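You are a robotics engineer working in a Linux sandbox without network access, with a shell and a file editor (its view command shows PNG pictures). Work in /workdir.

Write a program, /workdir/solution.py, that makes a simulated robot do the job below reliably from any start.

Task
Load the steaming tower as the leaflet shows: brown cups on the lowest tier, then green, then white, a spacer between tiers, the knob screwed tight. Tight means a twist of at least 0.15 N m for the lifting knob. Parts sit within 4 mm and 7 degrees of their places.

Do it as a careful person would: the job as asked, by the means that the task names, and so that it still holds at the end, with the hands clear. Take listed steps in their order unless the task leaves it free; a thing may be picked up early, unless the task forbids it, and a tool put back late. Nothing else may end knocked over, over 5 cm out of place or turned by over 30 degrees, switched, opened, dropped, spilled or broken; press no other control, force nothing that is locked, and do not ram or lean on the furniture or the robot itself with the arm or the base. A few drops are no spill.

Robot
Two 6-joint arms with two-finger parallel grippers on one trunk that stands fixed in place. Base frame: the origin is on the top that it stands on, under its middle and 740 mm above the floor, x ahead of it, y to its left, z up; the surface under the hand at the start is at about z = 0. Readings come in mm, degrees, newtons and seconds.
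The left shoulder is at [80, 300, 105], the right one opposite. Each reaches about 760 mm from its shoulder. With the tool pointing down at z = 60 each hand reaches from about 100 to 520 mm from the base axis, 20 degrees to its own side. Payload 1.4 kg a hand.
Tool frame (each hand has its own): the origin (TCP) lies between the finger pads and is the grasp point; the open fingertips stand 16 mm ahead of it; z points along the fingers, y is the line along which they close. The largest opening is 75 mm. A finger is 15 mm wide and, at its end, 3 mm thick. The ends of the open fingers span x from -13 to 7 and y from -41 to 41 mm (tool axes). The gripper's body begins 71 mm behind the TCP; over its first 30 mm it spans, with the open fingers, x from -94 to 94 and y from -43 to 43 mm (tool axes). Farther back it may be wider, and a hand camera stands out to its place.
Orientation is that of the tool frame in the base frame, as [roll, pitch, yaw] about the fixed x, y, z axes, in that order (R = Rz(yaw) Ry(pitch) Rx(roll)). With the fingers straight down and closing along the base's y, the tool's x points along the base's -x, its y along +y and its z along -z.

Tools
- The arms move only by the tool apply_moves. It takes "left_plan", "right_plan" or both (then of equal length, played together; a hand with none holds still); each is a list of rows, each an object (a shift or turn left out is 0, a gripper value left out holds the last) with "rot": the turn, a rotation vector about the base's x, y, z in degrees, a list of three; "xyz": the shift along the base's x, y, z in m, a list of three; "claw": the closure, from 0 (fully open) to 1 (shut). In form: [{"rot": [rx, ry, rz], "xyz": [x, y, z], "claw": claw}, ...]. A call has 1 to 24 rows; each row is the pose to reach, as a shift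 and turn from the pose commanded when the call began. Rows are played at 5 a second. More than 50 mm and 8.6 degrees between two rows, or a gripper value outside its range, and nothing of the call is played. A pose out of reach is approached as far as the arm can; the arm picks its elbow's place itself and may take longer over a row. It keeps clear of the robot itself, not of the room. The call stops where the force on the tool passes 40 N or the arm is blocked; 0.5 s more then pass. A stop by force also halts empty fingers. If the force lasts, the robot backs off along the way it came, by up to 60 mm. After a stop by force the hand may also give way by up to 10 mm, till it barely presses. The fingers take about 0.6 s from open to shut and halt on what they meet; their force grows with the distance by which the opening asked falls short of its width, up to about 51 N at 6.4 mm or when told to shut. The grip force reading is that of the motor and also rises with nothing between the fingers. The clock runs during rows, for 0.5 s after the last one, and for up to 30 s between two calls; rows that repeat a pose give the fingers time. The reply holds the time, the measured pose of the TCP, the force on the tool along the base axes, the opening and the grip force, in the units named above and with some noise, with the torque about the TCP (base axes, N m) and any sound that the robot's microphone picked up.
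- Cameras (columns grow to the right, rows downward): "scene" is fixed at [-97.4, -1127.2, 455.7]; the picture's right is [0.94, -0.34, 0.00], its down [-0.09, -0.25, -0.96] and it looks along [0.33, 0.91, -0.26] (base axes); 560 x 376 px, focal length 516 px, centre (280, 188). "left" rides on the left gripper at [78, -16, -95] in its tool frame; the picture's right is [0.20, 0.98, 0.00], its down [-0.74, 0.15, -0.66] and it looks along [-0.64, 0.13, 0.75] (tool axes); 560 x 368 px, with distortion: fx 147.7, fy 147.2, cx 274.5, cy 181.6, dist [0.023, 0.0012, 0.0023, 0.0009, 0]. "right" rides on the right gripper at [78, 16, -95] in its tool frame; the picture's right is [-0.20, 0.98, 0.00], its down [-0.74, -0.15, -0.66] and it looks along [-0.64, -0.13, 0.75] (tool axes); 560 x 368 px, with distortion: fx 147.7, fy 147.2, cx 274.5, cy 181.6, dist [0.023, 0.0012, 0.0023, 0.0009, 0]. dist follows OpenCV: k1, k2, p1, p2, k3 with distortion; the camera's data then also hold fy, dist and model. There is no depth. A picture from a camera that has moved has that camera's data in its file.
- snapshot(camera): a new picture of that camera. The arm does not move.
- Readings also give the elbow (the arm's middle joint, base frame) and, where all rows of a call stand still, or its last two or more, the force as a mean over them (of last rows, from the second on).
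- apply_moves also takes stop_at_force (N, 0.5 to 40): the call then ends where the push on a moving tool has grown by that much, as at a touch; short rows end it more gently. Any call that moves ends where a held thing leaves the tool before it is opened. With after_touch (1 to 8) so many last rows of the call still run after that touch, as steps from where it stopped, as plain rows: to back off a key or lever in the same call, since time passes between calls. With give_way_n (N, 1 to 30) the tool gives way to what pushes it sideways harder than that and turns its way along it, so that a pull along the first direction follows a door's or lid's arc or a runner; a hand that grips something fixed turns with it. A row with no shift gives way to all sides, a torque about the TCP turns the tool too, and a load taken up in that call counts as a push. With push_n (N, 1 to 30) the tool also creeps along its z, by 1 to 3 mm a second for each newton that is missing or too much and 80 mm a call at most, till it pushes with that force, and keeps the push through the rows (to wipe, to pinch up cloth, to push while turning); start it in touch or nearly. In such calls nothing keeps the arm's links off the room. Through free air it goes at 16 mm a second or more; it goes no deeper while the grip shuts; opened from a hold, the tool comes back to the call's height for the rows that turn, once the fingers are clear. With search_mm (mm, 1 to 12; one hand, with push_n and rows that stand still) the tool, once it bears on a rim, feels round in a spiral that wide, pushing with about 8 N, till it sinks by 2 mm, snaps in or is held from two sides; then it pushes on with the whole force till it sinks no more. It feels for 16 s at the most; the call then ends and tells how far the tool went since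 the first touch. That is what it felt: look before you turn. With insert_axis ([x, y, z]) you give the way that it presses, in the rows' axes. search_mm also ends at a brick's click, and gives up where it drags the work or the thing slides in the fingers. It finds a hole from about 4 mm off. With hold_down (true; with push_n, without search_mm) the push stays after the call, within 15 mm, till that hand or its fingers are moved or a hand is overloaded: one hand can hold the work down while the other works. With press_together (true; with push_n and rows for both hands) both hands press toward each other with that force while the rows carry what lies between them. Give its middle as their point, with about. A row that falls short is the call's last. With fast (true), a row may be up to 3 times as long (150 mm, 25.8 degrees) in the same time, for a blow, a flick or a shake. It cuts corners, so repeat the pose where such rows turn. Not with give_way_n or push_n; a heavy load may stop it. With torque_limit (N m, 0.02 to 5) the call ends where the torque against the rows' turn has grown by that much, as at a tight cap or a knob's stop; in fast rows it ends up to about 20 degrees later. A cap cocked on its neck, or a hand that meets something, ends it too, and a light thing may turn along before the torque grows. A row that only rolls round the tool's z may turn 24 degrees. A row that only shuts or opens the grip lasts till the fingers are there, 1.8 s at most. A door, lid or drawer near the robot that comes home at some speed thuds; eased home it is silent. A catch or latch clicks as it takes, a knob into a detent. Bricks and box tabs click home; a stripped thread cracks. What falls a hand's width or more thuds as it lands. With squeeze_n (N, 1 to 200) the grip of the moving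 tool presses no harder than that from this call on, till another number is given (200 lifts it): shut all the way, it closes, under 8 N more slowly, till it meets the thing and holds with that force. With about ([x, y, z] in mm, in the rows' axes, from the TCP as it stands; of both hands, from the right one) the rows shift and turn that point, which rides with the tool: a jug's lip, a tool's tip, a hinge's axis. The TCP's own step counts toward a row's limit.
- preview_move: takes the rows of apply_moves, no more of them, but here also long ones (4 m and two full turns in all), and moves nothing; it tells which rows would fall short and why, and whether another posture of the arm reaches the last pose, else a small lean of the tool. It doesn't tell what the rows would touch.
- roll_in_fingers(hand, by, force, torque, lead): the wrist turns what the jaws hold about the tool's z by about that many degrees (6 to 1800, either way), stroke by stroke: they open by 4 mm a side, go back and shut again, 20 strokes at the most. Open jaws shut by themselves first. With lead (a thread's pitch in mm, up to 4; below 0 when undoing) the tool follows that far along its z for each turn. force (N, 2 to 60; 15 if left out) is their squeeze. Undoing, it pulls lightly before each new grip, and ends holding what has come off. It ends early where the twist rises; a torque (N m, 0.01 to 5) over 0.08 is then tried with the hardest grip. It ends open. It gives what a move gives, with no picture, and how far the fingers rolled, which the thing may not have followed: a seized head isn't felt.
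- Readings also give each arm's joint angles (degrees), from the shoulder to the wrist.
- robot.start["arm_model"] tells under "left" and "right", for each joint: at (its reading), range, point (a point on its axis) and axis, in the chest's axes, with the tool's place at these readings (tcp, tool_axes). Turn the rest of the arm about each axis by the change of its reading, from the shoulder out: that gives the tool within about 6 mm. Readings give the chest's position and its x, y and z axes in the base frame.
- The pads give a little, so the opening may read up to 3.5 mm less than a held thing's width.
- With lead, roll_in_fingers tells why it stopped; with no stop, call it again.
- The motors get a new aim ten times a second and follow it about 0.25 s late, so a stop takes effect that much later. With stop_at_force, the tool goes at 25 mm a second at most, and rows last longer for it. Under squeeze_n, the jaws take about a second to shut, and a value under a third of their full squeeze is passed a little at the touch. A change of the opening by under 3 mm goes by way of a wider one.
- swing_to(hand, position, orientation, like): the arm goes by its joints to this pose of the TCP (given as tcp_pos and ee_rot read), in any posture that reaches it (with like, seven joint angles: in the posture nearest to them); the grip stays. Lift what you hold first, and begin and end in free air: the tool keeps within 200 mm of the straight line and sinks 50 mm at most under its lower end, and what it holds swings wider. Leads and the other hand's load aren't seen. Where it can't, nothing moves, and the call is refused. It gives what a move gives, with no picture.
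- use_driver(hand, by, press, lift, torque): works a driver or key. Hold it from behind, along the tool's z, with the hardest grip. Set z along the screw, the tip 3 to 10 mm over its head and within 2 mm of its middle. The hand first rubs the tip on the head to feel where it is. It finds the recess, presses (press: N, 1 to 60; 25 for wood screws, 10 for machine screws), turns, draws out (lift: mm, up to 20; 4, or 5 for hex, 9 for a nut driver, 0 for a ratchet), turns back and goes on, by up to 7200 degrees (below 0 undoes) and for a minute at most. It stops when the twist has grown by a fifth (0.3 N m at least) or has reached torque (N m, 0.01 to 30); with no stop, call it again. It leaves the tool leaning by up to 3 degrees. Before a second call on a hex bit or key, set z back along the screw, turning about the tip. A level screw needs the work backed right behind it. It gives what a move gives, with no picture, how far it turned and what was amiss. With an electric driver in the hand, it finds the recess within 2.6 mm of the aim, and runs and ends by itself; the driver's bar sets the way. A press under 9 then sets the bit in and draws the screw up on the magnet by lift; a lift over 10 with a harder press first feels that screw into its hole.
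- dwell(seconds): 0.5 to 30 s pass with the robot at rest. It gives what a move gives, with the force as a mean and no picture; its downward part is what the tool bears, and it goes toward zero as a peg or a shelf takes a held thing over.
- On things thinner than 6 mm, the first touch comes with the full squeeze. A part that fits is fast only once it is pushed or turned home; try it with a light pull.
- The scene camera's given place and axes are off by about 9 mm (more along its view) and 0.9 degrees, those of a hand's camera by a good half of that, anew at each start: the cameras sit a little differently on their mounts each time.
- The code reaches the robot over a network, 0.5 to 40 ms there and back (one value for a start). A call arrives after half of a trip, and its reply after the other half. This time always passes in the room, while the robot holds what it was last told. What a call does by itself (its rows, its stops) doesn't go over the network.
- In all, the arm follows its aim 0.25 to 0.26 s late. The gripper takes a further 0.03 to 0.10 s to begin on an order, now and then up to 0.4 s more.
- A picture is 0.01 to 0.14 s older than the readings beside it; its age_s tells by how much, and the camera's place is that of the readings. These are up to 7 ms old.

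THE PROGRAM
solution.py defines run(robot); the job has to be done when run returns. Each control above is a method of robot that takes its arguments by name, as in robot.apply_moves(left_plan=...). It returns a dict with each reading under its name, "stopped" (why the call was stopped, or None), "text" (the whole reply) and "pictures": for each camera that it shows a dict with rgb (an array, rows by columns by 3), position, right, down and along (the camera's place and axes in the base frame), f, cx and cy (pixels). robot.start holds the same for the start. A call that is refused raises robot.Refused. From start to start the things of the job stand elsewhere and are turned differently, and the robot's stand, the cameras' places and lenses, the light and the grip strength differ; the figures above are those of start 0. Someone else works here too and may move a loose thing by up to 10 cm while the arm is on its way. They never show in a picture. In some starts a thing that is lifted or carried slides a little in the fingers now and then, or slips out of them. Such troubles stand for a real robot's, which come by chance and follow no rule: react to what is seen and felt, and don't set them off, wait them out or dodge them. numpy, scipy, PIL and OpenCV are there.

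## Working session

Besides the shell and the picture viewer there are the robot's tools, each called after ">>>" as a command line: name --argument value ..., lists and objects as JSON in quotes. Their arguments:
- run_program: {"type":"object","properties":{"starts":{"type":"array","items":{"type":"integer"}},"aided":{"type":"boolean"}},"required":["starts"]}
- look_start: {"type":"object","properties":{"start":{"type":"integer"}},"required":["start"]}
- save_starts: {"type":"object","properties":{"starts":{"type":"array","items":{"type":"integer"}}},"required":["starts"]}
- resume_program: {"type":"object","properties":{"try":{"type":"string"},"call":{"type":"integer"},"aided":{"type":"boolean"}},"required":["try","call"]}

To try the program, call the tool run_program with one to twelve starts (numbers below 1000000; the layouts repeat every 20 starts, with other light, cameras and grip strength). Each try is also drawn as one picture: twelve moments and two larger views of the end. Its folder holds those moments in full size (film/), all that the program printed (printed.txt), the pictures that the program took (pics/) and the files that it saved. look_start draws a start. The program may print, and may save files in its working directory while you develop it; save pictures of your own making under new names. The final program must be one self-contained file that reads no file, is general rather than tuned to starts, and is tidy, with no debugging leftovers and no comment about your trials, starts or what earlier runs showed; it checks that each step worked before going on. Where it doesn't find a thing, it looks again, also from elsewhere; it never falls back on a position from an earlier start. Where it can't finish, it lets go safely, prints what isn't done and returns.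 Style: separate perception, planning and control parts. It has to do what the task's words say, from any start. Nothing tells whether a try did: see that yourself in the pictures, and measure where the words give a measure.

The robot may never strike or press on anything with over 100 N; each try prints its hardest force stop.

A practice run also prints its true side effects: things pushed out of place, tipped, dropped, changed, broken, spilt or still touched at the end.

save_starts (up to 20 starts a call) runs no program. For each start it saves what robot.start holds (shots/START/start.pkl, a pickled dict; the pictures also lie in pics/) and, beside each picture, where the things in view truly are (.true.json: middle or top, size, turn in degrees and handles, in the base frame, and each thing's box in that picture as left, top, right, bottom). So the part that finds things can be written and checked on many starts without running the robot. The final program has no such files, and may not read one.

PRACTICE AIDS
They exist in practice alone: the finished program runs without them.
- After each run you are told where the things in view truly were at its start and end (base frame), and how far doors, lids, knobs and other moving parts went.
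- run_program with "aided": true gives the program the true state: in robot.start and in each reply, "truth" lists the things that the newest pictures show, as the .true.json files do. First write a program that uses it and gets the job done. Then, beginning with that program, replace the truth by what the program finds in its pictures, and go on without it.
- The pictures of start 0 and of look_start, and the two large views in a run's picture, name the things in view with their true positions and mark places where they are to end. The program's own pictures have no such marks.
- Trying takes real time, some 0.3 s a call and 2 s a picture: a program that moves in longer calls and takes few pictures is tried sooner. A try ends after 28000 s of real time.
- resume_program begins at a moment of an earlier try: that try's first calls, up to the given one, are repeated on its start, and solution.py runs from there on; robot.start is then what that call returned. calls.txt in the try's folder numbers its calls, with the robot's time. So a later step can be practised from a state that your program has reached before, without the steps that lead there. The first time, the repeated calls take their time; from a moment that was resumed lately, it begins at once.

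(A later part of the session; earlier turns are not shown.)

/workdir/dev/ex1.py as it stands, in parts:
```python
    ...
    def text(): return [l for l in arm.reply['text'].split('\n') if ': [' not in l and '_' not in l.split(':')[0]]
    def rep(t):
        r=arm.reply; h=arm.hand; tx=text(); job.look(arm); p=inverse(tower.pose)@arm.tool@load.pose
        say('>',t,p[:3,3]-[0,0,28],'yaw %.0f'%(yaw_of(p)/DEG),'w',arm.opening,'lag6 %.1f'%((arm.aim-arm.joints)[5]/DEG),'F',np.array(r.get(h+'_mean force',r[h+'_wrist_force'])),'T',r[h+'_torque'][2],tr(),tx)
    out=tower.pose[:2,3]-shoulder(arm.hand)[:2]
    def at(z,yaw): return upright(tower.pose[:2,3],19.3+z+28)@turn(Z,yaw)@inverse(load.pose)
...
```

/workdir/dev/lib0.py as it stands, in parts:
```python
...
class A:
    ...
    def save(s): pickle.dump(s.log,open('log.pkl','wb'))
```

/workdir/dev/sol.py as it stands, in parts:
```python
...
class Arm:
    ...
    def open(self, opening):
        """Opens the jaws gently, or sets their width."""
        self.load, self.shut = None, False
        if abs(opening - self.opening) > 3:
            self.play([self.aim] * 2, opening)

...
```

>>> run_program --starts '[320,321,322,323,324,325,326,327,328,329,330,338]'

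```text
start 320: the program ran to its end; ended at 1053 s after 682 calls; force stops 0; side effects: none; picture: runs/032_start320/film.png
truly, at the start (base frame, mm): tower base middle [234.0, 51.0, 66.0], turned 90.0 degrees; bean cake cup middle [333.0, -291.0, 13.0], turned 136.0 degrees; bean cake cup middle [212.0, -85.0, 13.0], turned -82.0 degrees; bean cake cup middle [499.0, -180.0, 13.0], turned 20.0 degrees; bean cake cup middle [417.0, -182.0, 13.0], turned -121.0 degrees; tier spacer middle [351.0, 104.0, 13.0], turned -79.0 degrees; cup tier middle [428.0, 238.0, 9.0], turned -79.0 degrees; pandan cake cup middle [175.0, -285.0, 13.0], turned 3.0 degrees; pandan cake cup middle [497.0, -88.0, 13.0], turned 9.0 degrees; pandan cake cup middle [335.0, -180.0, 13.0], turned 98.0 degrees; pandan cake cup middle [578.0, -240.0, 13.0], turned 85.0 degrees; tier spacer middle [236.0, 261.0, 13.0], turned -76.0 degrees; cup tier middle [207.0, 411.0, 9.0], turned 1.0 degrees; shrimp cake cup middle [450.0, -306.0, 13.0], turned -63.0 degrees; shrimp cake cup middle [375.0, -14.0, 13.0], turned 58.0 degrees; shrimp cake cup middle [195.0, -178.0, 13.0], turned -4.0 degrees
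truly, at the end (base frame, mm): tower base middle [233.0, 51.0, 66.0], turned 90.0 degrees; cup tier middle [233.0, 51.0, 67.0], turned -90.0 degrees; cup tier middle [233.0, 51.0, 110.0], turned -92.0 degrees; shrimp cake cup middle [284.0, 49.0, 106.0], turned -109.0 degrees; shrimp cake cup middle [235.0, 101.0, 106.0], turned -20.0 degrees; shrimp cake cup middle [232.0, 1.0, 106.0], turned 16.0 degrees; shrimp cake cup middle [183.0, 54.0, 106.0], turned -125.0 degrees; lifting knob middle [233.0, 51.0, 133.0], turned -168.0 degrees; long slat middle [347.0, -482.0, 17.0], turned 0.0 degrees; long slat middle [351.0, -434.0, 17.0], turned 1.0 degrees; long slat middle [343.0, -530.0, 17.0], turned -1.0 degrees; end slat middle [333.0, -380.0, 15.0], turned 0.0 degrees; mould board middle [333.0, -700.0, 13.0], turned -90.0 degrees; folded orange t-shirt middle [266.0, 805.0, 31.0], turned -89.0 degrees; folded orange t-shirt middle [258.0, 797.0, 10.0], turned -91.0 degrees
The tower is loaded and its knob is tight.

start 321: the program ran to its end; ended at 1068 s after 727 calls; force stops 0; side effects: none; picture: runs/032_start321/film.png
truly, at the start (base frame, mm): tower base middle [303.0, -155.0, 66.0], turned -91.0 degrees; bean cake cup middle [335.0, -467.0, 13.0], turned 145.0 degrees; bean cake cup middle [173.0, -255.0, 13.0], turned -102.0 degrees; bean cake cup middle [501.0, -377.0, 13.0], turned 2.0 degrees; bean cake cup middle [417.0, -382.0, 13.0], turned -121.0 degrees; tier spacer middle [308.0, -8.0, 13.0], turned -63.0 degrees; cup tier middle [437.0, 49.0, 9.0], turned -80.0 degrees; pandan cake cup middle [201.0, -448.0, 13.0], turned 29.0 degrees; pandan cake cup middle [499.0, -297.0, 13.0], turned -27.0 degrees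; pandan cake cup middle [329.0, -382.0, 13.0], turned 94.0 degrees; pandan cake cup middle [515.0, -488.0, 13.0], turned 31.0 degrees; tier spacer middle [220.0, -37.0, 13.0], turned -100.0 degrees; cup tier middle [198.0, 160.0, 9.0], turned -97.0 degrees; shrimp cake cup middle [423.0, -468.0, 13.0], turned -71.0 degrees; shrimp cake cup middle [335.0, -297.0, 13.0], turned 51.0 degrees; shrimp cake cup middle [201.0, -342.0, 13.0], turned -96.0 degrees
truly, at the end (base frame, mm): tower base middle [303.0, -155.0, 66.0], turned -91.0 degrees; bean cake cup middle [254.0, -153.0, 20.0], turned -66.0 degrees; bean cake cup middle [304.0, -105.0, 20.0], turned -47.0 degrees; cup tier middle [303.0, -155.0, 110.0], turned -92.0 degrees; pandan cake cup middle [252.0, -154.0, 63.0], turned 99.0 degrees; pandan cake cup middle [304.0, -105.0, 63.0], turned 146.0 degrees; cup tier middle [303.0, -155.0, 67.0], turned 178.0 degrees; shrimp cake cup middle [352.0, -157.0, 106.0], turned -26.0 degrees; shrimp cake cup middle [254.0, -153.0, 106.0], turned -152.0 degrees; shrimp cake cup middle [302.0, -206.0, 106.0], turned -46.0 degrees; shrimp cake cup middle [305.0, -105.0, 106.0], turned -147.0 degrees; lifting knob middle [303.0, -155.0, 133.0], turned 171.0 degrees; folded orange t-shirt middle [266.0, 605.0, 31.0], turned -89.0 degrees; folded orange t-shirt middle [258.0, 597.0, 10.0], turned -91.0 degrees; end slat middle [333.0, -580.0, 15.0], turned 0.0 degrees; long slat middle [351.0, -634.0, 17.0], turned 1.0 degrees
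Step 9: the green cup has left the fingers.
Step 12: the tier has left the fingers.
The tower is loaded and its knob is tight.

start 322: the program ran to its end; ended at 1075 s after 696 calls; force stops 0; side effects: none; picture: runs/032_start322/film.png
truly, at the start (base frame, mm): tower base middle [212.0, -154.0, 66.0], turned 93.0 degrees; bean cake cup middle [335.0, -467.0, 13.0], turned 145.0 degrees; bean cake cup middle [353.0, -199.0, 13.0], turned -99.0 degrees; bean cake cup middle [499.0, -380.0, 13.0], turned 20.0 degrees; bean cake cup middle [417.0, -382.0, 13.0], turned -121.0 degrees; tier spacer middle [254.0, -41.0, 13.0], turned -91.0 degrees; cup tier middle [401.0, -35.0, 9.0], turned -92.0 degrees; pandan cake cup middle [147.0, -453.0, 13.0], turned -25.0 degrees; pandan cake cup middle [499.0, -297.0, 13.0], turned -27.0 degrees; pandan cake cup middle [337.0, -387.0, 13.0], turned 95.0 degrees; pandan cake cup middle [512.0, -508.0, 13.0], turned 87.0 degrees; tier spacer middle [180.0, 33.0, 13.0], turned -82.0 degrees; cup tier middle [423.0, 208.0, 9.0], turned 31.0 degrees; shrimp cake cup middle [428.0, -493.0, 13.0], turned -56.0 degrees; shrimp cake cup middle [252.0, -291.0, 13.0], turned 31.0 degrees; shrimp cake cup middle [159.0, -365.0, 13.0], turned -72.0 degrees
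truly, at the end (base frame, mm): tower base middle [212.0, -154.0, 66.0], turned 93.0 degrees; bean cake cup middle [162.0, -157.0, 20.0], turned -62.0 degrees; bean cake cup middle [209.0, -105.0, 20.0], turned 173.0 degrees; cup tier middle [211.0, -154.0, 67.0], turned -87.0 degrees; pandan cake cup middle [262.0, -153.0, 63.0], turned 88.0 degrees; pandan cake cup middle [160.0, -157.0, 63.0], turned 141.0 degrees; pandan cake cup middle [209.0, -106.0, 63.0], turned -84.0 degrees; tier spacer middle [211.0, -155.0, 89.0], turned -111.0 degrees; cup tier middle [211.0, -154.0, 110.0], turned 3.0 degrees; shrimp cake cup middle [213.0, -205.0, 106.0], turned 8.0 degrees; shrimp cake cup middle [209.0, -106.0, 106.0], turned -161.0 degrees; shrimp cake cup middle [162.0, -158.0, 106.0], turned 58.0 degrees; shrimp cake cup middle [260.0, -152.0, 106.0], turned -155.0 degrees; lifting knob middle [212.0, -154.0, 133.0], turned -86.0 degrees; end slat middle [333.0, -580.0, 15.0], turned 0.0 degrees; long slat middle [351.0, -634.0, 17.0], turned 1.0 degrees
The tower is loaded and its knob is tight.

start 323: the program ran to its end; ended at 1276 s after 834 calls; force stops 0; side effects: none; picture: runs/032_start323/film.png
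truly, at the start (base frame, mm): tower base middle [322.0, -53.0, 66.0], turned -89.0 degrees; bean cake cup middle [335.0, -367.0, 13.0], turned 145.0 degrees; bean cake cup middle [190.0, -188.0, 13.0], turned -107.0 degrees; bean cake cup middle [499.0, -280.0, 13.0], turned 20.0 degrees; bean cake cup middle [417.0, -282.0, 13.0], turned -121.0 degrees; tier spacer middle [216.0, 72.0, 13.0], turned -56.0 degrees; cup tier middle [408.0, 151.0, 9.0], turned -73.0 degrees; pandan cake cup middle [149.0, -346.0, 13.0], turned -9.0 degrees; pandan cake cup middle [499.0, -197.0, 13.0], turned -27.0 degrees; pandan cake cup middle [335.0, -280.0, 13.0], turned 98.0 degrees; pandan cake cup middle [532.0, -390.0, 13.0], turned 44.0 degrees; tier spacer middle [258.0, 148.0, 13.0], turned -55.0 degrees; cup tier middle [293.0, 367.0, 9.0], turned 2.0 degrees; shrimp cake cup middle [424.0, -400.0, 13.0], turned -98.0 degrees; shrimp cake cup middle [335.0, -197.0, 13.0], turned 51.0 degrees; shrimp cake cup middle [245.0, -304.0, 13.0], turned -44.0 degrees
truly, at the end (base frame, mm): tower base middle [322.0, -54.0, 66.0], turned -99.0 degrees; bean cake cup middle [272.0, -47.0, 20.0], turned -18.0 degrees; bean cake cup middle [330.0, -5.0, 20.0], turned 138.0 degrees; cup tier middle [322.0, -54.0, 110.0], turned -9.0 degrees; pandan cake cup middle [371.0, -60.0, 63.0], turned -9.0 degrees; pandan cake cup middle [272.0, -48.0, 63.0], turned 73.0 degrees; pandan cake cup middle [328.0, -4.0, 63.0], turned 136.0 degrees; cup tier middle [322.0, -54.0, 67.0], turned -97.0 degrees; shrimp cake cup middle [273.0, -46.0, 106.0], turned -40.0 degrees; shrimp cake cup middle [373.0, -63.0, 106.0], turned 19.0 degrees; shrimp cake cup middle [315.0, -103.0, 106.0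], turned 0.0 degrees; shrimp cake cup middle [331.0, -5.0, 106.0], turned 132.0 degrees; lifting knob middle [322.0, -54.0, 133.0], turned -138.0 degrees; end slat middle [333.0, -480.0, 15.0], turned 0.0 degrees; long slat middle [351.0, -534.0, 17.0], turned 1.0 degrees; long slat middle [347.0, -582.0, 17.0], turned 0.0 degrees
Step 2: the brown cup has left the fingers.
Step 2: the fingers missed the fallen brown cup.
Step 10: the hand does not get to its place.
The tower is loaded and its knob is tight.

start 324: the program ran to its end; ended at 1099 s after 740 calls; force stops 0; side effects: none; picture: runs/032_start324/film.png
truly, at the start (base frame, mm): tower base middle [331.0, -53.0, 66.0], turned -93.0 degrees; bean cake cup middle [335.0, -367.0, 13.0], turned 145.0 degrees; bean cake cup middle [143.0, -109.0, 13.0], turned -54.0 degrees; bean cake cup middle [508.0, -284.0, 13.0], turned 7.0 degrees; bean cake cup middle [423.0, -283.0, 13.0], turned -113.0 degrees; tier spacer middle [206.0, 73.0, 13.0], turned -64.0 degrees; cup tier middle [380.0, 152.0, 9.0], turned -101.0 degrees; pandan cake cup middle [166.0, -354.0, 13.0], turned -8.0 degrees; pandan cake cup middle [499.0, -197.0, 13.0], turned -27.0 degrees; pandan cake cup middle [338.0, -280.0, 13.0], turned 99.0 degrees; pandan cake cup middle [588.0, -354.0, 13.0], turned 84.0 degrees; tier spacer middle [138.0, 98.0, 13.0], turned -103.0 degrees; cup tier middle [299.0, 384.0, 9.0], turned -139.0 degrees; shrimp cake cup middle [484.0, -383.0, 13.0], turned -89.0 degrees; shrimp cake cup middle [296.0, -194.0, 13.0], turned 60.0 degrees; shrimp cake cup middle [201.0, -200.0, 13.0], turned -66.0 degrees
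truly, at the end (base frame, mm): tower base middle [331.0, -53.0, 66.0], turned -94.0 degrees; bean cake cup middle [281.0, -50.0, 20.0], turned 11.0 degrees; tier spacer middle [330.0, -53.0, 89.0], turned -93.0 degrees; cup tier middle [331.0, -53.0, 67.0], turned -93.0 degrees; pandan cake cup middle [335.0, -3.0, 63.0], turned -175.0 degrees; pandan cake cup middle [280.0, -50.0, 63.0], turned 87.0 degrees; pandan cake cup middle [329.0, -104.0, 63.0], turned 155.0 degrees; cup tier middle [331.0, -52.0, 110.0], turned 176.0 degrees; shrimp cake cup middle [336.0, -4.0, 106.0], turned -32.0 degrees; shrimp cake cup middle [381.0, -55.0, 106.0], turned -106.0 degrees; shrimp cake cup middle [328.0, -102.0, 106.0], turned -25.0 degrees; shrimp cake cup middle [280.0, -49.0, 106.0], turned -134.0 degrees; lifting knob middle [331.0, -53.0, 133.0], turned 168.0 degrees; end slat middle [333.0, -480.0, 15.0], turned 0.0 degrees; long slat middle [351.0, -534.0, 17.0], turned 1.0 degrees; long slat middle [347.0, -582.0, 17.0], turned 0.0 degrees
The tower is loaded and its knob is tight.

start 325: the program ran to its end; ended at 1064 s after 694 calls; force stops 0; side effects: none; picture: runs/032_start325/film.png
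truly, at the start (base frame, mm): tower base middle [329.0, 152.0, 66.0], turned -87.0 degrees; bean cake cup middle [335.0, -204.0, 13.0], turned 153.0 degrees; bean cake cup middle [142.0, 51.0, 13.0], turned -118.0 degrees; bean cake cup middle [514.0, -86.0, 13.0], turned 166.0 degrees; bean cake cup middle [417.0, -82.0, 13.0], turned -121.0 degrees; tier spacer middle [185.0, 269.0, 13.0], turned -127.0 degrees; cup tier middle [438.0, 350.0, 9.0], turned -78.0 degrees; pandan cake cup middle [135.0, -175.0, 13.0], turned 15.0 degrees; pandan cake cup middle [499.0, 3.0, 13.0], turned -27.0 degrees; pandan cake cup middle [336.0, -84.0, 13.0], turned 96.0 degrees; pandan cake cup middle [502.0, -195.0, 13.0], turned 66.0 degrees; tier spacer middle [297.0, 292.0, 13.0], turned -99.0 degrees; cup tier middle [206.0, 516.0, 9.0], turned -107.0 degrees; shrimp cake cup middle [417.0, -165.0, 13.0], turned -74.0 degrees; shrimp cake cup middle [336.0, 5.0, 13.0], turned -21.0 degrees; shrimp cake cup middle [132.0, -68.0, 13.0], turned -69.0 degrees
truly, at the end (base frame, mm): tower base middle [328.0, 152.0, 66.0], turned -88.0 degrees; bean cake cup middle [332.0, 103.0, 20.0], turned 74.0 degrees; bean cake cup middle [278.0, 150.0, 20.0], turned -153.0 degrees; cup tier middle [328.0, 152.0, 110.0], turned -87.0 degrees; pandan cake cup middle [278.0, 150.0, 63.0], turned -11.0 degrees; pandan cake cup middle [378.0, 154.0, 63.0], turned -118.0 degrees; pandan cake cup middle [331.0, 104.0, 63.0], turned 99.0 degrees; cup tier middle [328.0, 152.0, 67.0], turned -177.0 degrees; shrimp cake cup middle [331.0, 102.0, 106.0], turned -116.0 degrees; shrimp cake cup middle [379.0, 155.0, 106.0], turned -11.0 degrees; shrimp cake cup middle [279.0, 149.0, 106.0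], turned -111.0 degrees; shrimp cake cup middle [326.0, 201.0, 106.0], turned -66.0 degrees; lifting knob middle [328.0, 152.0, 133.0], turned -43.0 degrees; long slat middle [343.0, -430.0, 17.0], turned -1.0 degrees; long slat middle [347.0, -382.0, 17.0], turned 0.0 degrees; mould board middle [333.0, -600.0, 13.0], turned -90.0 degrees
The tower is loaded and its knob is tight.

start 326: the program ran to its end; ended at 1109 s after 729 calls; force stops 0; side effects: none; picture: runs/032_start326/film.png
truly, at the start (base frame, mm): tower base middle [183.0, 142.0, 66.0], turned 88.0 degrees; bean cake cup middle [335.0, -167.0, 13.0], turned 145.0 degrees; bean cake cup middle [219.0, 11.0, 13.0], turned -83.0 degrees; bean cake cup middle [499.0, -80.0, 13.0], turned 20.0 degrees; bean cake cup middle [417.0, -82.0, 13.0], turned -121.0 degrees; tier spacer middle [248.0, 270.0, 13.0], turned 74.0 degrees; cup tier middle [394.0, 301.0, 9.0], turned -70.0 degrees; pandan cake cup middle [194.0, -168.0, 13.0], turned -9.0 degrees; pandan cake cup middle [499.0, 3.0, 13.0], turned -27.0 degrees; pandan cake cup middle [335.0, -79.0, 13.0], turned 99.0 degrees; pandan cake cup middle [540.0, -202.0, 13.0], turned -168.0 degrees; tier spacer middle [203.0, 256.0, 13.0], turned -115.0 degrees; cup tier middle [211.0, 519.0, 9.0], turned -123.0 degrees; shrimp cake cup middle [430.0, -201.0, 13.0], turned -58.0 degrees; shrimp cake cup middle [369.0, 85.0, 13.0], turned 74.0 degrees; shrimp cake cup middle [215.0, -71.0, 13.0], turned -23.0 degrees
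truly, at the end (base frame, mm): tower base middle [183.0, 142.0, 66.0], turned 88.0 degrees; bean cake cup middle [182.0, 93.0, 20.0], turned 90.0 degrees; bean cake cup middle [134.0, 145.0, 20.0], turned -146.0 degrees; cup tier middle [183.0, 142.0, 67.0], turned -92.0 degrees; pandan cake cup middle [132.0, 145.0, 63.0], turned -72.0 degrees; pandan cake cup middle [184.0, 192.0, 63.0], turned 143.0 degrees; pandan cake cup middle [181.0, 93.0, 63.0], turned -95.0 degrees; cup tier middle [183.0, 142.0, 110.0], turned 179.0 degrees; shrimp cake cup middle [183.0, 92.0, 106.0], turned 113.0 degrees; shrimp cake cup middle [232.0, 142.0, 106.0], turned 72.0 degrees; shrimp cake cup middle [134.0, 144.0, 106.0], turned -16.0 degrees; shrimp cake cup middle [185.0, 194.0, 106.0], turned 66.0 degrees; lifting knob middle [183.0, 142.0, 133.0], turned -157.0 degrees; long slat middle [343.0, -430.0, 17.0], turned -1.0 degrees; long slat middle [347.0, -382.0, 17.0], turned 0.0 degrees; mould board middle [333.0, -600.0, 13.0], turned -90.0 degrees
The tower is loaded and its knob is tight.

start 327: the program ran to its end; ended at 1063 s after 706 calls; force stops 0; side effects: none; picture: runs/032_start327/film.png
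truly, at the start (base frame, mm): tower base middle [351.0, -160.0, 66.0], turned -89.0 degrees; bean cake cup middle [335.0, -467.0, 13.0], turned 145.0 degrees; bean cake cup middle [202.0, -238.0, 13.0], turned -98.0 degrees; bean cake cup middle [499.0, -380.0, 13.0], turned 20.0 degrees; bean cake cup middle [417.0, -382.0, 13.0], turned -121.0 degrees; tier spacer middle [186.0, -71.0, 13.0], turned -68.0 degrees; cup tier middle [433.0, 49.0, 9.0], turned -82.0 degrees; pandan cake cup middle [246.0, -500.0, 13.0], turned -29.0 degrees; pandan cake cup middle [499.0, -297.0, 13.0], turned -27.0 degrees; pandan cake cup middle [337.0, -378.0, 13.0], turned 89.0 degrees; pandan cake cup middle [595.0, -425.0, 13.0], turned 50.0 degrees; tier spacer middle [225.0, -17.0, 13.0], turned -99.0 degrees; cup tier middle [267.0, 172.0, 9.0], turned -141.0 degrees; shrimp cake cup middle [508.0, -461.0, 13.0], turned -86.0 degrees; shrimp cake cup middle [335.0, -297.0, 13.0], turned 51.0 degrees; shrimp cake cup middle [202.0, -320.0, 13.0], turned -38.0 degrees
truly, at the end (base frame, mm): tower base middle [350.0, -160.0, 66.0], turned -90.0 degrees; bean cake cup middle [301.0, -161.0, 20.0], turned 22.0 degrees; bean cake cup middle [349.0, -110.0, 20.0], turned 152.0 degrees; cup tier middle [350.0, -160.0, 67.0], turned -90.0 degrees; pandan cake cup middle [299.0, -161.0, 63.0], turned 46.0 degrees; pandan cake cup middle [349.0, -111.0, 63.0], turned 140.0 degrees; cup tier middle [349.0, -160.0, 110.0], turned 180.0 degrees; shrimp cake cup middle [299.0, -159.0, 106.0], turned 70.0 degrees; shrimp cake cup middle [349.0, -210.0, 106.0], turned 110.0 degrees; shrimp cake cup middle [350.0, -111.0, 106.0], turned 27.0 degrees; shrimp cake cup middle [398.0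, -161.0, 106.0], turned 176.0 degrees; lifting knob middle [350.0, -160.0, 133.0], turned 124.0 degrees; folded orange t-shirt middle [266.0, 605.0, 31.0], turned -89.0 degrees; folded orange t-shirt middle [258.0, 597.0, 10.0], turned -91.0 degrees; end slat middle [333.0, -580.0, 15.0], turned 0.0 degrees; long slat middle [351.0, -634.0, 17.0], turned 1.0 degrees
Step 1: the brown cup is not seen on its seat.
Step 5: the spacer has left the fingers.
The tower is loaded and its knob is tight.

start 328: the program ran to its end; ended at 1099 s after 721 calls; force stops 0; side effects: none; picture: runs/032_start328/film.png
truly, at the start (base frame, mm): tower base middle [284.0, 146.0, 66.0], turned -90.0 degrees; bean cake cup middle [334.0, -173.0, 13.0], turned 146.0 degrees; bean cake cup middle [201.0, 11.0, 13.0], turned -97.0 degrees; bean cake cup middle [525.0, -90.0, 13.0], turned 7.0 degrees; bean cake cup middle [417.0, -82.0, 13.0], turned -121.0 degrees; tier spacer middle [288.0, 316.0, 13.0], turned -100.0 degrees; cup tier middle [443.0, 342.0, 9.0], turned -85.0 degrees; pandan cake cup middle [235.0, -167.0, 13.0], turned -1.0 degrees; pandan cake cup middle [500.0, -7.0, 13.0], turned -12.0 degrees; pandan cake cup middle [335.0, -80.0, 13.0], turned 98.0 degrees; tier spacer middle [154.0, 206.0, 13.0], turned 165.0 degrees; cup tier middle [193.0, 510.0, 9.0], turned -79.0 degrees; shrimp cake cup middle [459.0, -164.0, 13.0], turned -100.0 degrees; shrimp cake cup middle [335.0, 3.0, 13.0], turned 51.0 degrees; shrimp cake cup middle [218.0, -81.0, 13.0], turned -48.0 degrees; shrimp cake cup middle [423.0, 20.0, 13.0], turned -174.0 degrees
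truly, at the end (base frame, mm): tower base middle [284.0, 146.0, 66.0], turned -90.0 degrees; bean cake cup middle [234.0, 146.0, 20.0], turned -57.0 degrees; bean cake cup middle [283.0, 96.0, 20.0], turned -136.0 degrees; cup tier middle [284.0, 146.0, 67.0], turned -91.0 degrees; pandan cake cup middle [233.0, 147.0, 63.0], turned -140.0 degrees; pandan cake cup middle [283.0, 95.0, 63.0], turned -158.0 degrees; cup tier middle [284.0, 146.0, 110.0], turned 179.0 degrees; shrimp cake cup middle [283.0, 96.0, 106.0], turned -93.0 degrees; shrimp cake cup middle [284.0, 196.0, 106.0], turned 42.0 degrees; shrimp cake cup middle [234.0, 147.0, 106.0], turned -27.0 degrees; shrimp cake cup middle [335.0, 145.0, 106.0], turned 88.0 degrees; lifting knob middle [284.0, 146.0, 133.0], turned -75.0 degrees; long slat middle [343.0, -430.0, 17.0], turned -1.0 degrees; long slat middle [347.0, -382.0, 17.0], turned 0.0 degrees; mould board middle [333.0, -600.0, 13.0], turned -90.0 degrees; long slat middle [351.0, -334.0, 17.0], turned 1.0 degrees
Step 10: no clear way was found.
The tower is loaded and its knob is tight.

start 329: the program ran to its end; ended at 1078 s after 700 calls; force stops 0; side effects: none; picture: runs/032_start329/film.png
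truly, at the start (base frame, mm): tower base middle [300.0, 138.0, 66.0], turned -89.0 degrees; bean cake cup middle [334.0, -186.0, 13.0], turned 117.0 degrees; bean cake cup middle [253.0, 5.0, 13.0], turned -90.0 degrees; bean cake cup middle [519.0, -84.0, 13.0], turned 2.0 degrees; bean cake cup middle [417.0, -82.0, 13.0], turned -121.0 degrees; tier spacer middle [159.0, 218.0, 13.0], turned -95.0 degrees; cup tier middle [430.0, 341.0, 9.0], turned -80.0 degrees; pandan cake cup middle [236.0, -194.0, 13.0], turned 23.0 degrees; pandan cake cup middle [443.0, 86.0, 13.0], turned 4.0 degrees; pandan cake cup middle [338.0, -98.0, 13.0], turned 93.0 degrees; pandan cake cup middle [555.0, -175.0, 13.0], turned 54.0 degrees; tier spacer middle [215.0, 293.0, 13.0], turned -62.0 degrees; cup tier middle [200.0, 475.0, 9.0], turned -139.0 degrees; shrimp cake cup middle [438.0, -198.0, 13.0], turned -81.0 degrees; shrimp cake cup middle [335.0, 3.0, 13.0], turned 51.0 degrees; shrimp cake cup middle [236.0, -73.0, 13.0], turned -173.0 degrees
truly, at the end (base frame, mm): tower base middle [300.0, 139.0, 66.0], turned -90.0 degrees; bean cake cup middle [299.0, 89.0, 20.0], turned 35.0 degrees; bean cake cup middle [249.0, 138.0, 20.0], turned 47.0 degrees; cup tier middle [299.0, 139.0, 67.0], turned -89.0 degrees; pandan cake cup middle [300.0, 89.0, 63.0], turned -67.0 degrees; pandan cake cup middle [250.0, 139.0, 63.0], turned 108.0 degrees; cup tier middle [300.0, 139.0, 110.0], turned 180.0 degrees; shrimp cake cup middle [299.0, 90.0, 106.0], turned 24.0 degrees; shrimp cake cup middle [350.0, 140.0, 106.0], turned 51.0 degrees; shrimp cake cup middle [299.0, 189.0, 106.0], turned -143.0 degrees; shrimp cake cup middle [251.0, 140.0, 106.0], turned -34.0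 degrees; lifting knob middle [300.0, 139.0, 133.0], turned -59.0 degrees; long slat middle [343.0, -430.0, 17.0], turned -1.0 degrees; long slat middle [347.0, -382.0, 17.0], turned 0.0 degrees; mould board middle [333.0, -600.0, 13.0], turned -90.0 degrees; long slat middle [351.0, -334.0, 17.0], turned 1.0 degrees
The tower is loaded and its knob is tight.

start 330: the program ran to its end; ended at 1152 s after 761 calls; force stops 0; side effects: none; picture: runs/032_start330/film.png
truly, at the start (base frame, mm): tower base middle [247.0, -51.0, 66.0], turned -1.0 degrees; bean cake cup middle [334.0, -385.0, 13.0], turned 129.0 degrees; bean cake cup middle [220.0, -183.0, 13.0], turned -90.0 degrees; bean cake cup middle [538.0, -294.0, 13.0], turned 25.0 degrees; bean cake cup middle [446.0, -282.0, 13.0], turned -113.0 degrees; tier spacer middle [378.0, -57.0, 13.0], turned -107.0 degrees; cup tier middle [438.0, 150.0, 9.0], turned -78.0 degrees; pandan cake cup middle [230.0, -397.0, 13.0], turned -21.0 degrees; pandan cake cup middle [499.0, -197.0, 13.0], turned -27.0 degrees; pandan cake cup middle [351.0, -283.0, 13.0], turned 92.0 degrees; pandan cake cup middle [539.0, -412.0, 13.0], turned -157.0 degrees; tier spacer middle [232.0, 121.0, 13.0], turned -104.0 degrees; cup tier middle [234.0, 308.0, 9.0], turned -112.0 degrees; shrimp cake cup middle [429.0, -393.0, 13.0], turned -84.0 degrees; shrimp cake cup middle [300.0, -192.0, 13.0], turned 53.0 degrees; shrimp cake cup middle [179.0, -302.0, 13.0], turned -50.0 degrees
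truly, at the end (base frame, mm): tower base middle [247.0, -51.0, 66.0], turned -1.0 degrees; bean cake cup middle [198.0, -49.0, 20.0], turned 39.0 degrees; cup tier middle [247.0, -51.0, 67.0], turned -91.0 degrees; pandan cake cup middle [247.0, -1.0, 63.0], turned 142.0 degrees; pandan cake cup middle [197.0, -51.0, 63.0], turned 78.0 degrees; cup tier middle [247.0, -51.0, 110.0], turned 179.0 degrees; shrimp cake cup middle [249.0, -1.0, 106.0], turned -17.0 degrees; shrimp cake cup middle [246.0, -100.0, 106.0], turned 127.0 degrees; shrimp cake cup middle [198.0, -49.0, 106.0], turned 42.0 degrees; shrimp cake cup middle [298.0, -52.0, 106.0], turned 164.0 degrees; lifting knob middle [247.0, -51.0, 133.0], turned -162.0 degrees; end slat middle [333.0, -480.0, 15.0], turned 0.0 degrees; long slat middle [351.0, -534.0, 17.0], turned 1.0 degrees; long slat middle [347.0, -582.0, 17.0], turned 0.0 degrees; long slat middle [343.0, -630.0, 17.0], turned -1.0 degrees; folded orange t-shirt middle [266.0, 705.0, 31.0], turned -89.0 degrees
Step 1: the brown cup has left the fingers.
Step 2: the brown cup has left the fingers.
The tower is loaded and its knob is tight.

start 338: the program ran to its end; ended at 1063 s after 724 calls; force stops 0; side effects: none; picture: runs/032_start338/film.png
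truly, at the start (base frame, mm): tower base middle [337.0, -54.0, 66.0], turned -93.0 degrees; bean cake cup middle [335.0, -377.0, 13.0], turned -43.0 degrees; bean cake cup middle [168.0, -175.0, 13.0], turned -76.0 degrees; bean cake cup middle [499.0, -280.0, 13.0], turned 20.0 degrees; bean cake cup middle [417.0, -282.0, 13.0], turned -121.0 degrees; tier spacer middle [142.0, -18.0, 13.0], turned -99.0 degrees; cup tier middle [402.0, 149.0, 9.0], turned -83.0 degrees; pandan cake cup middle [202.0, -398.0, 13.0], turned 15.0 degrees; pandan cake cup middle [499.0, -197.0, 13.0], turned -27.0 degrees; pandan cake cup middle [335.0, -277.0, 13.0], turned 93.0 degrees; pandan cake cup middle [605.0, -330.0, 13.0], turned 92.0 degrees; tier spacer middle [144.0, 96.0, 13.0], turned 55.0 degrees; cup tier middle [219.0, 350.0, 9.0], turned 179.0 degrees; shrimp cake cup middle [463.0, -379.0, 13.0], turned -42.0 degrees; shrimp cake cup middle [299.0, -193.0, 13.0], turned 59.0 degrees; shrimp cake cup middle [205.0, -263.0, 13.0], turned -71.0 degrees
truly, at the end (base frame, mm): tower base middle [337.0, -55.0, 66.0], turned -95.0 degrees; cup tier middle [337.0, -55.0, 110.0], turned -5.0 degrees; pandan cake cup middle [341.0, -7.0, 63.0], turned -14.0 degrees; cup tier middle [337.0, -55.0, 67.0], turned 175.0 degrees; shrimp cake cup middle [334.0, -105.0, 106.0], turned 6.0 degrees; shrimp cake cup middle [388.0, -60.0, 106.0], turned 47.0 degrees; shrimp cake cup middle [287.0, -51.0, 106.0], turned -16.0 degrees; shrimp cake cup middle [340.0, -6.0, 106.0], turned 125.0 degrees; lifting knob middle [337.0, -55.0, 133.0], turned -142.0 degrees; end slat middle [333.0, -480.0, 15.0], turned 0.0 degrees; long slat middle [351.0, -534.0, 17.0], turned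 1.0 degrees; long slat middle [347.0, -582.0, 17.0], turned 0.0 degrees; long slat middle [343.0, -630.0, 17.0], turned -1.0 degrees; folded orange t-shirt middle [266.0, 705.0, 31.0], turned -89.0 degrees; folded orange t-shirt middle [258.0, 697.0, 10.0], turned -91.0 degrees; mould board middle [333.0, -800.0, 13.0], turned -90.0 degrees
Step 6: the tier has left the fingers.
The tower is loaded and its knob is tight.
```

View /workdir/runs/032_start323/film.png

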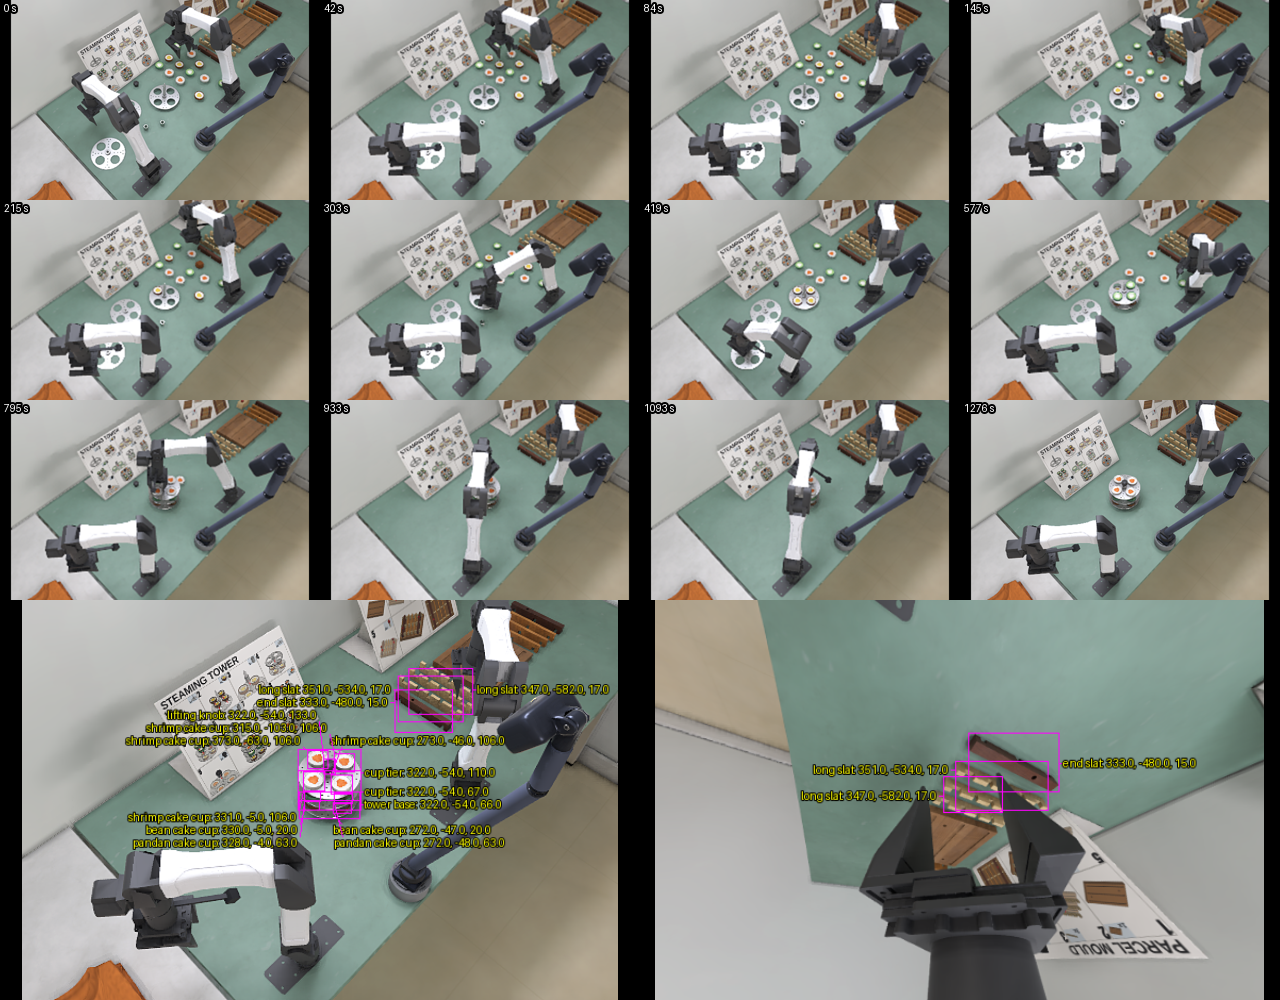

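```bash
cd /workdir/runs/032_start323; ls; ls film; ls pics | wc -l; ls pics | tail -8; tail -5 calls.txt; ls /workdir/dev
```

```text
calls.txt
film
film.png
pics
printed.txt
solution.py
00_0s.png
01_42s.png
02_84s.png
03_145s.png
04_215s.png
05_303s.png
06_419s.png
07_577s.png
08_795s.png
09_933s.png
10_1093s.png
11_1276s.png
446
872_left.json
872_left.png
884_left.json
884_left.png
886_left.json
886_left.png
888_left.json
888_left.png
830 1265.5 s snapshot
831 1266.7 s apply_moves
832 1266.7 s snapshot
833 1271.6 s apply_moves
834 1275.8 s apply_moves
__pycache__
avg.npy
build.py
build_022.py
build_024.py
cal0.py
cal1.py
cal2.py
cal3.py
cams.py
col.py
d3a.out
d3b.out
d3c.out
dbg.py
dbg2.py
devclear.py
devdrop.py
devflip.py
devpull.py
devsol.py
discs.pkl
dry.py
dry2.out
dry2.py
dry3.py
dv.py
e6.py
e7.py
e8.py
e9.py
e90.py
e91.py
e92.py
e93.py
ed.py
ends_024.png
ex1.py
ex2.py
fails
fallback_017.py
fing.py
fing0.py
fit0.py
fl.py
hands.pkl
jd.py
jd2.py
jd3.py
jd4.py
jd5.py
k1.py
k2.py
kin0.py
lib0.py
lk.py
m307.png
m318.png
mont.py
noway15.pkl
noway6.pkl
ov.py
probe.py
q.py
reach.pkl
s1.py
sol.py
t1.pkl
t1.py
t10.py
t11.py
t12.py
t13.py
t14.py
t15.py
t16.py
t17.py
t18.py
t19.py
t2.pkl
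t2.py
t20.py
t21.py
t22.py
t23.py
t3.pkl
t3.py
t30.py
t31.py
t32.py
t33.py
t34.py
t35.py
t36.py
t37.py
t38.py
t4.pkl
t4.py
t40.py
t41.py
t42.py
t43.py
t44.py
t45.py
t46.py
t47.py
t48.py
t49.py
t5.py
t50.py
t51.py
t52.py
t53.py
t54.py
t55.py
t56.pkl
t56.py
t57.py
t58.py
t59.py
t6.py
t60.pkl
t60.py
t61.py
t62.py
t63.py
t64.py
t7.py
t8.py
t9.pkl
t9.py
tilts.py
unused.py
v1.py
v2.py
vis0.py
w20.pkl
wrap.py
```

```bash
cd /workdir; python - <<'E'
import glob
from PIL import Image, ImageDraw
fs=[sorted(glob.glob(d+'/film/11_*.png'))[0] for d in sorted(glob.glob('runs/032_*'))]
ims=[Image.open(f).convert('RGB') for f in fs]
print(ims[0].size)
w,h=480,int(480*ims[0].size[1]/ims[0].size[0])
M=Image.new('RGB',(4*w,3*h))
for k,(f,im) in enumerate(zip(fs,ims)):
    im=im.resize((w,h),Image.LANCZOS); ImageDraw.Draw(im).text((4,4),f.split('/')[1],fill=(255,0,0))
    M.paste(im,(k%4*w,k//4*h))
M.save('dev/ends_032.png')
E
```

```text
(640, 400)
```

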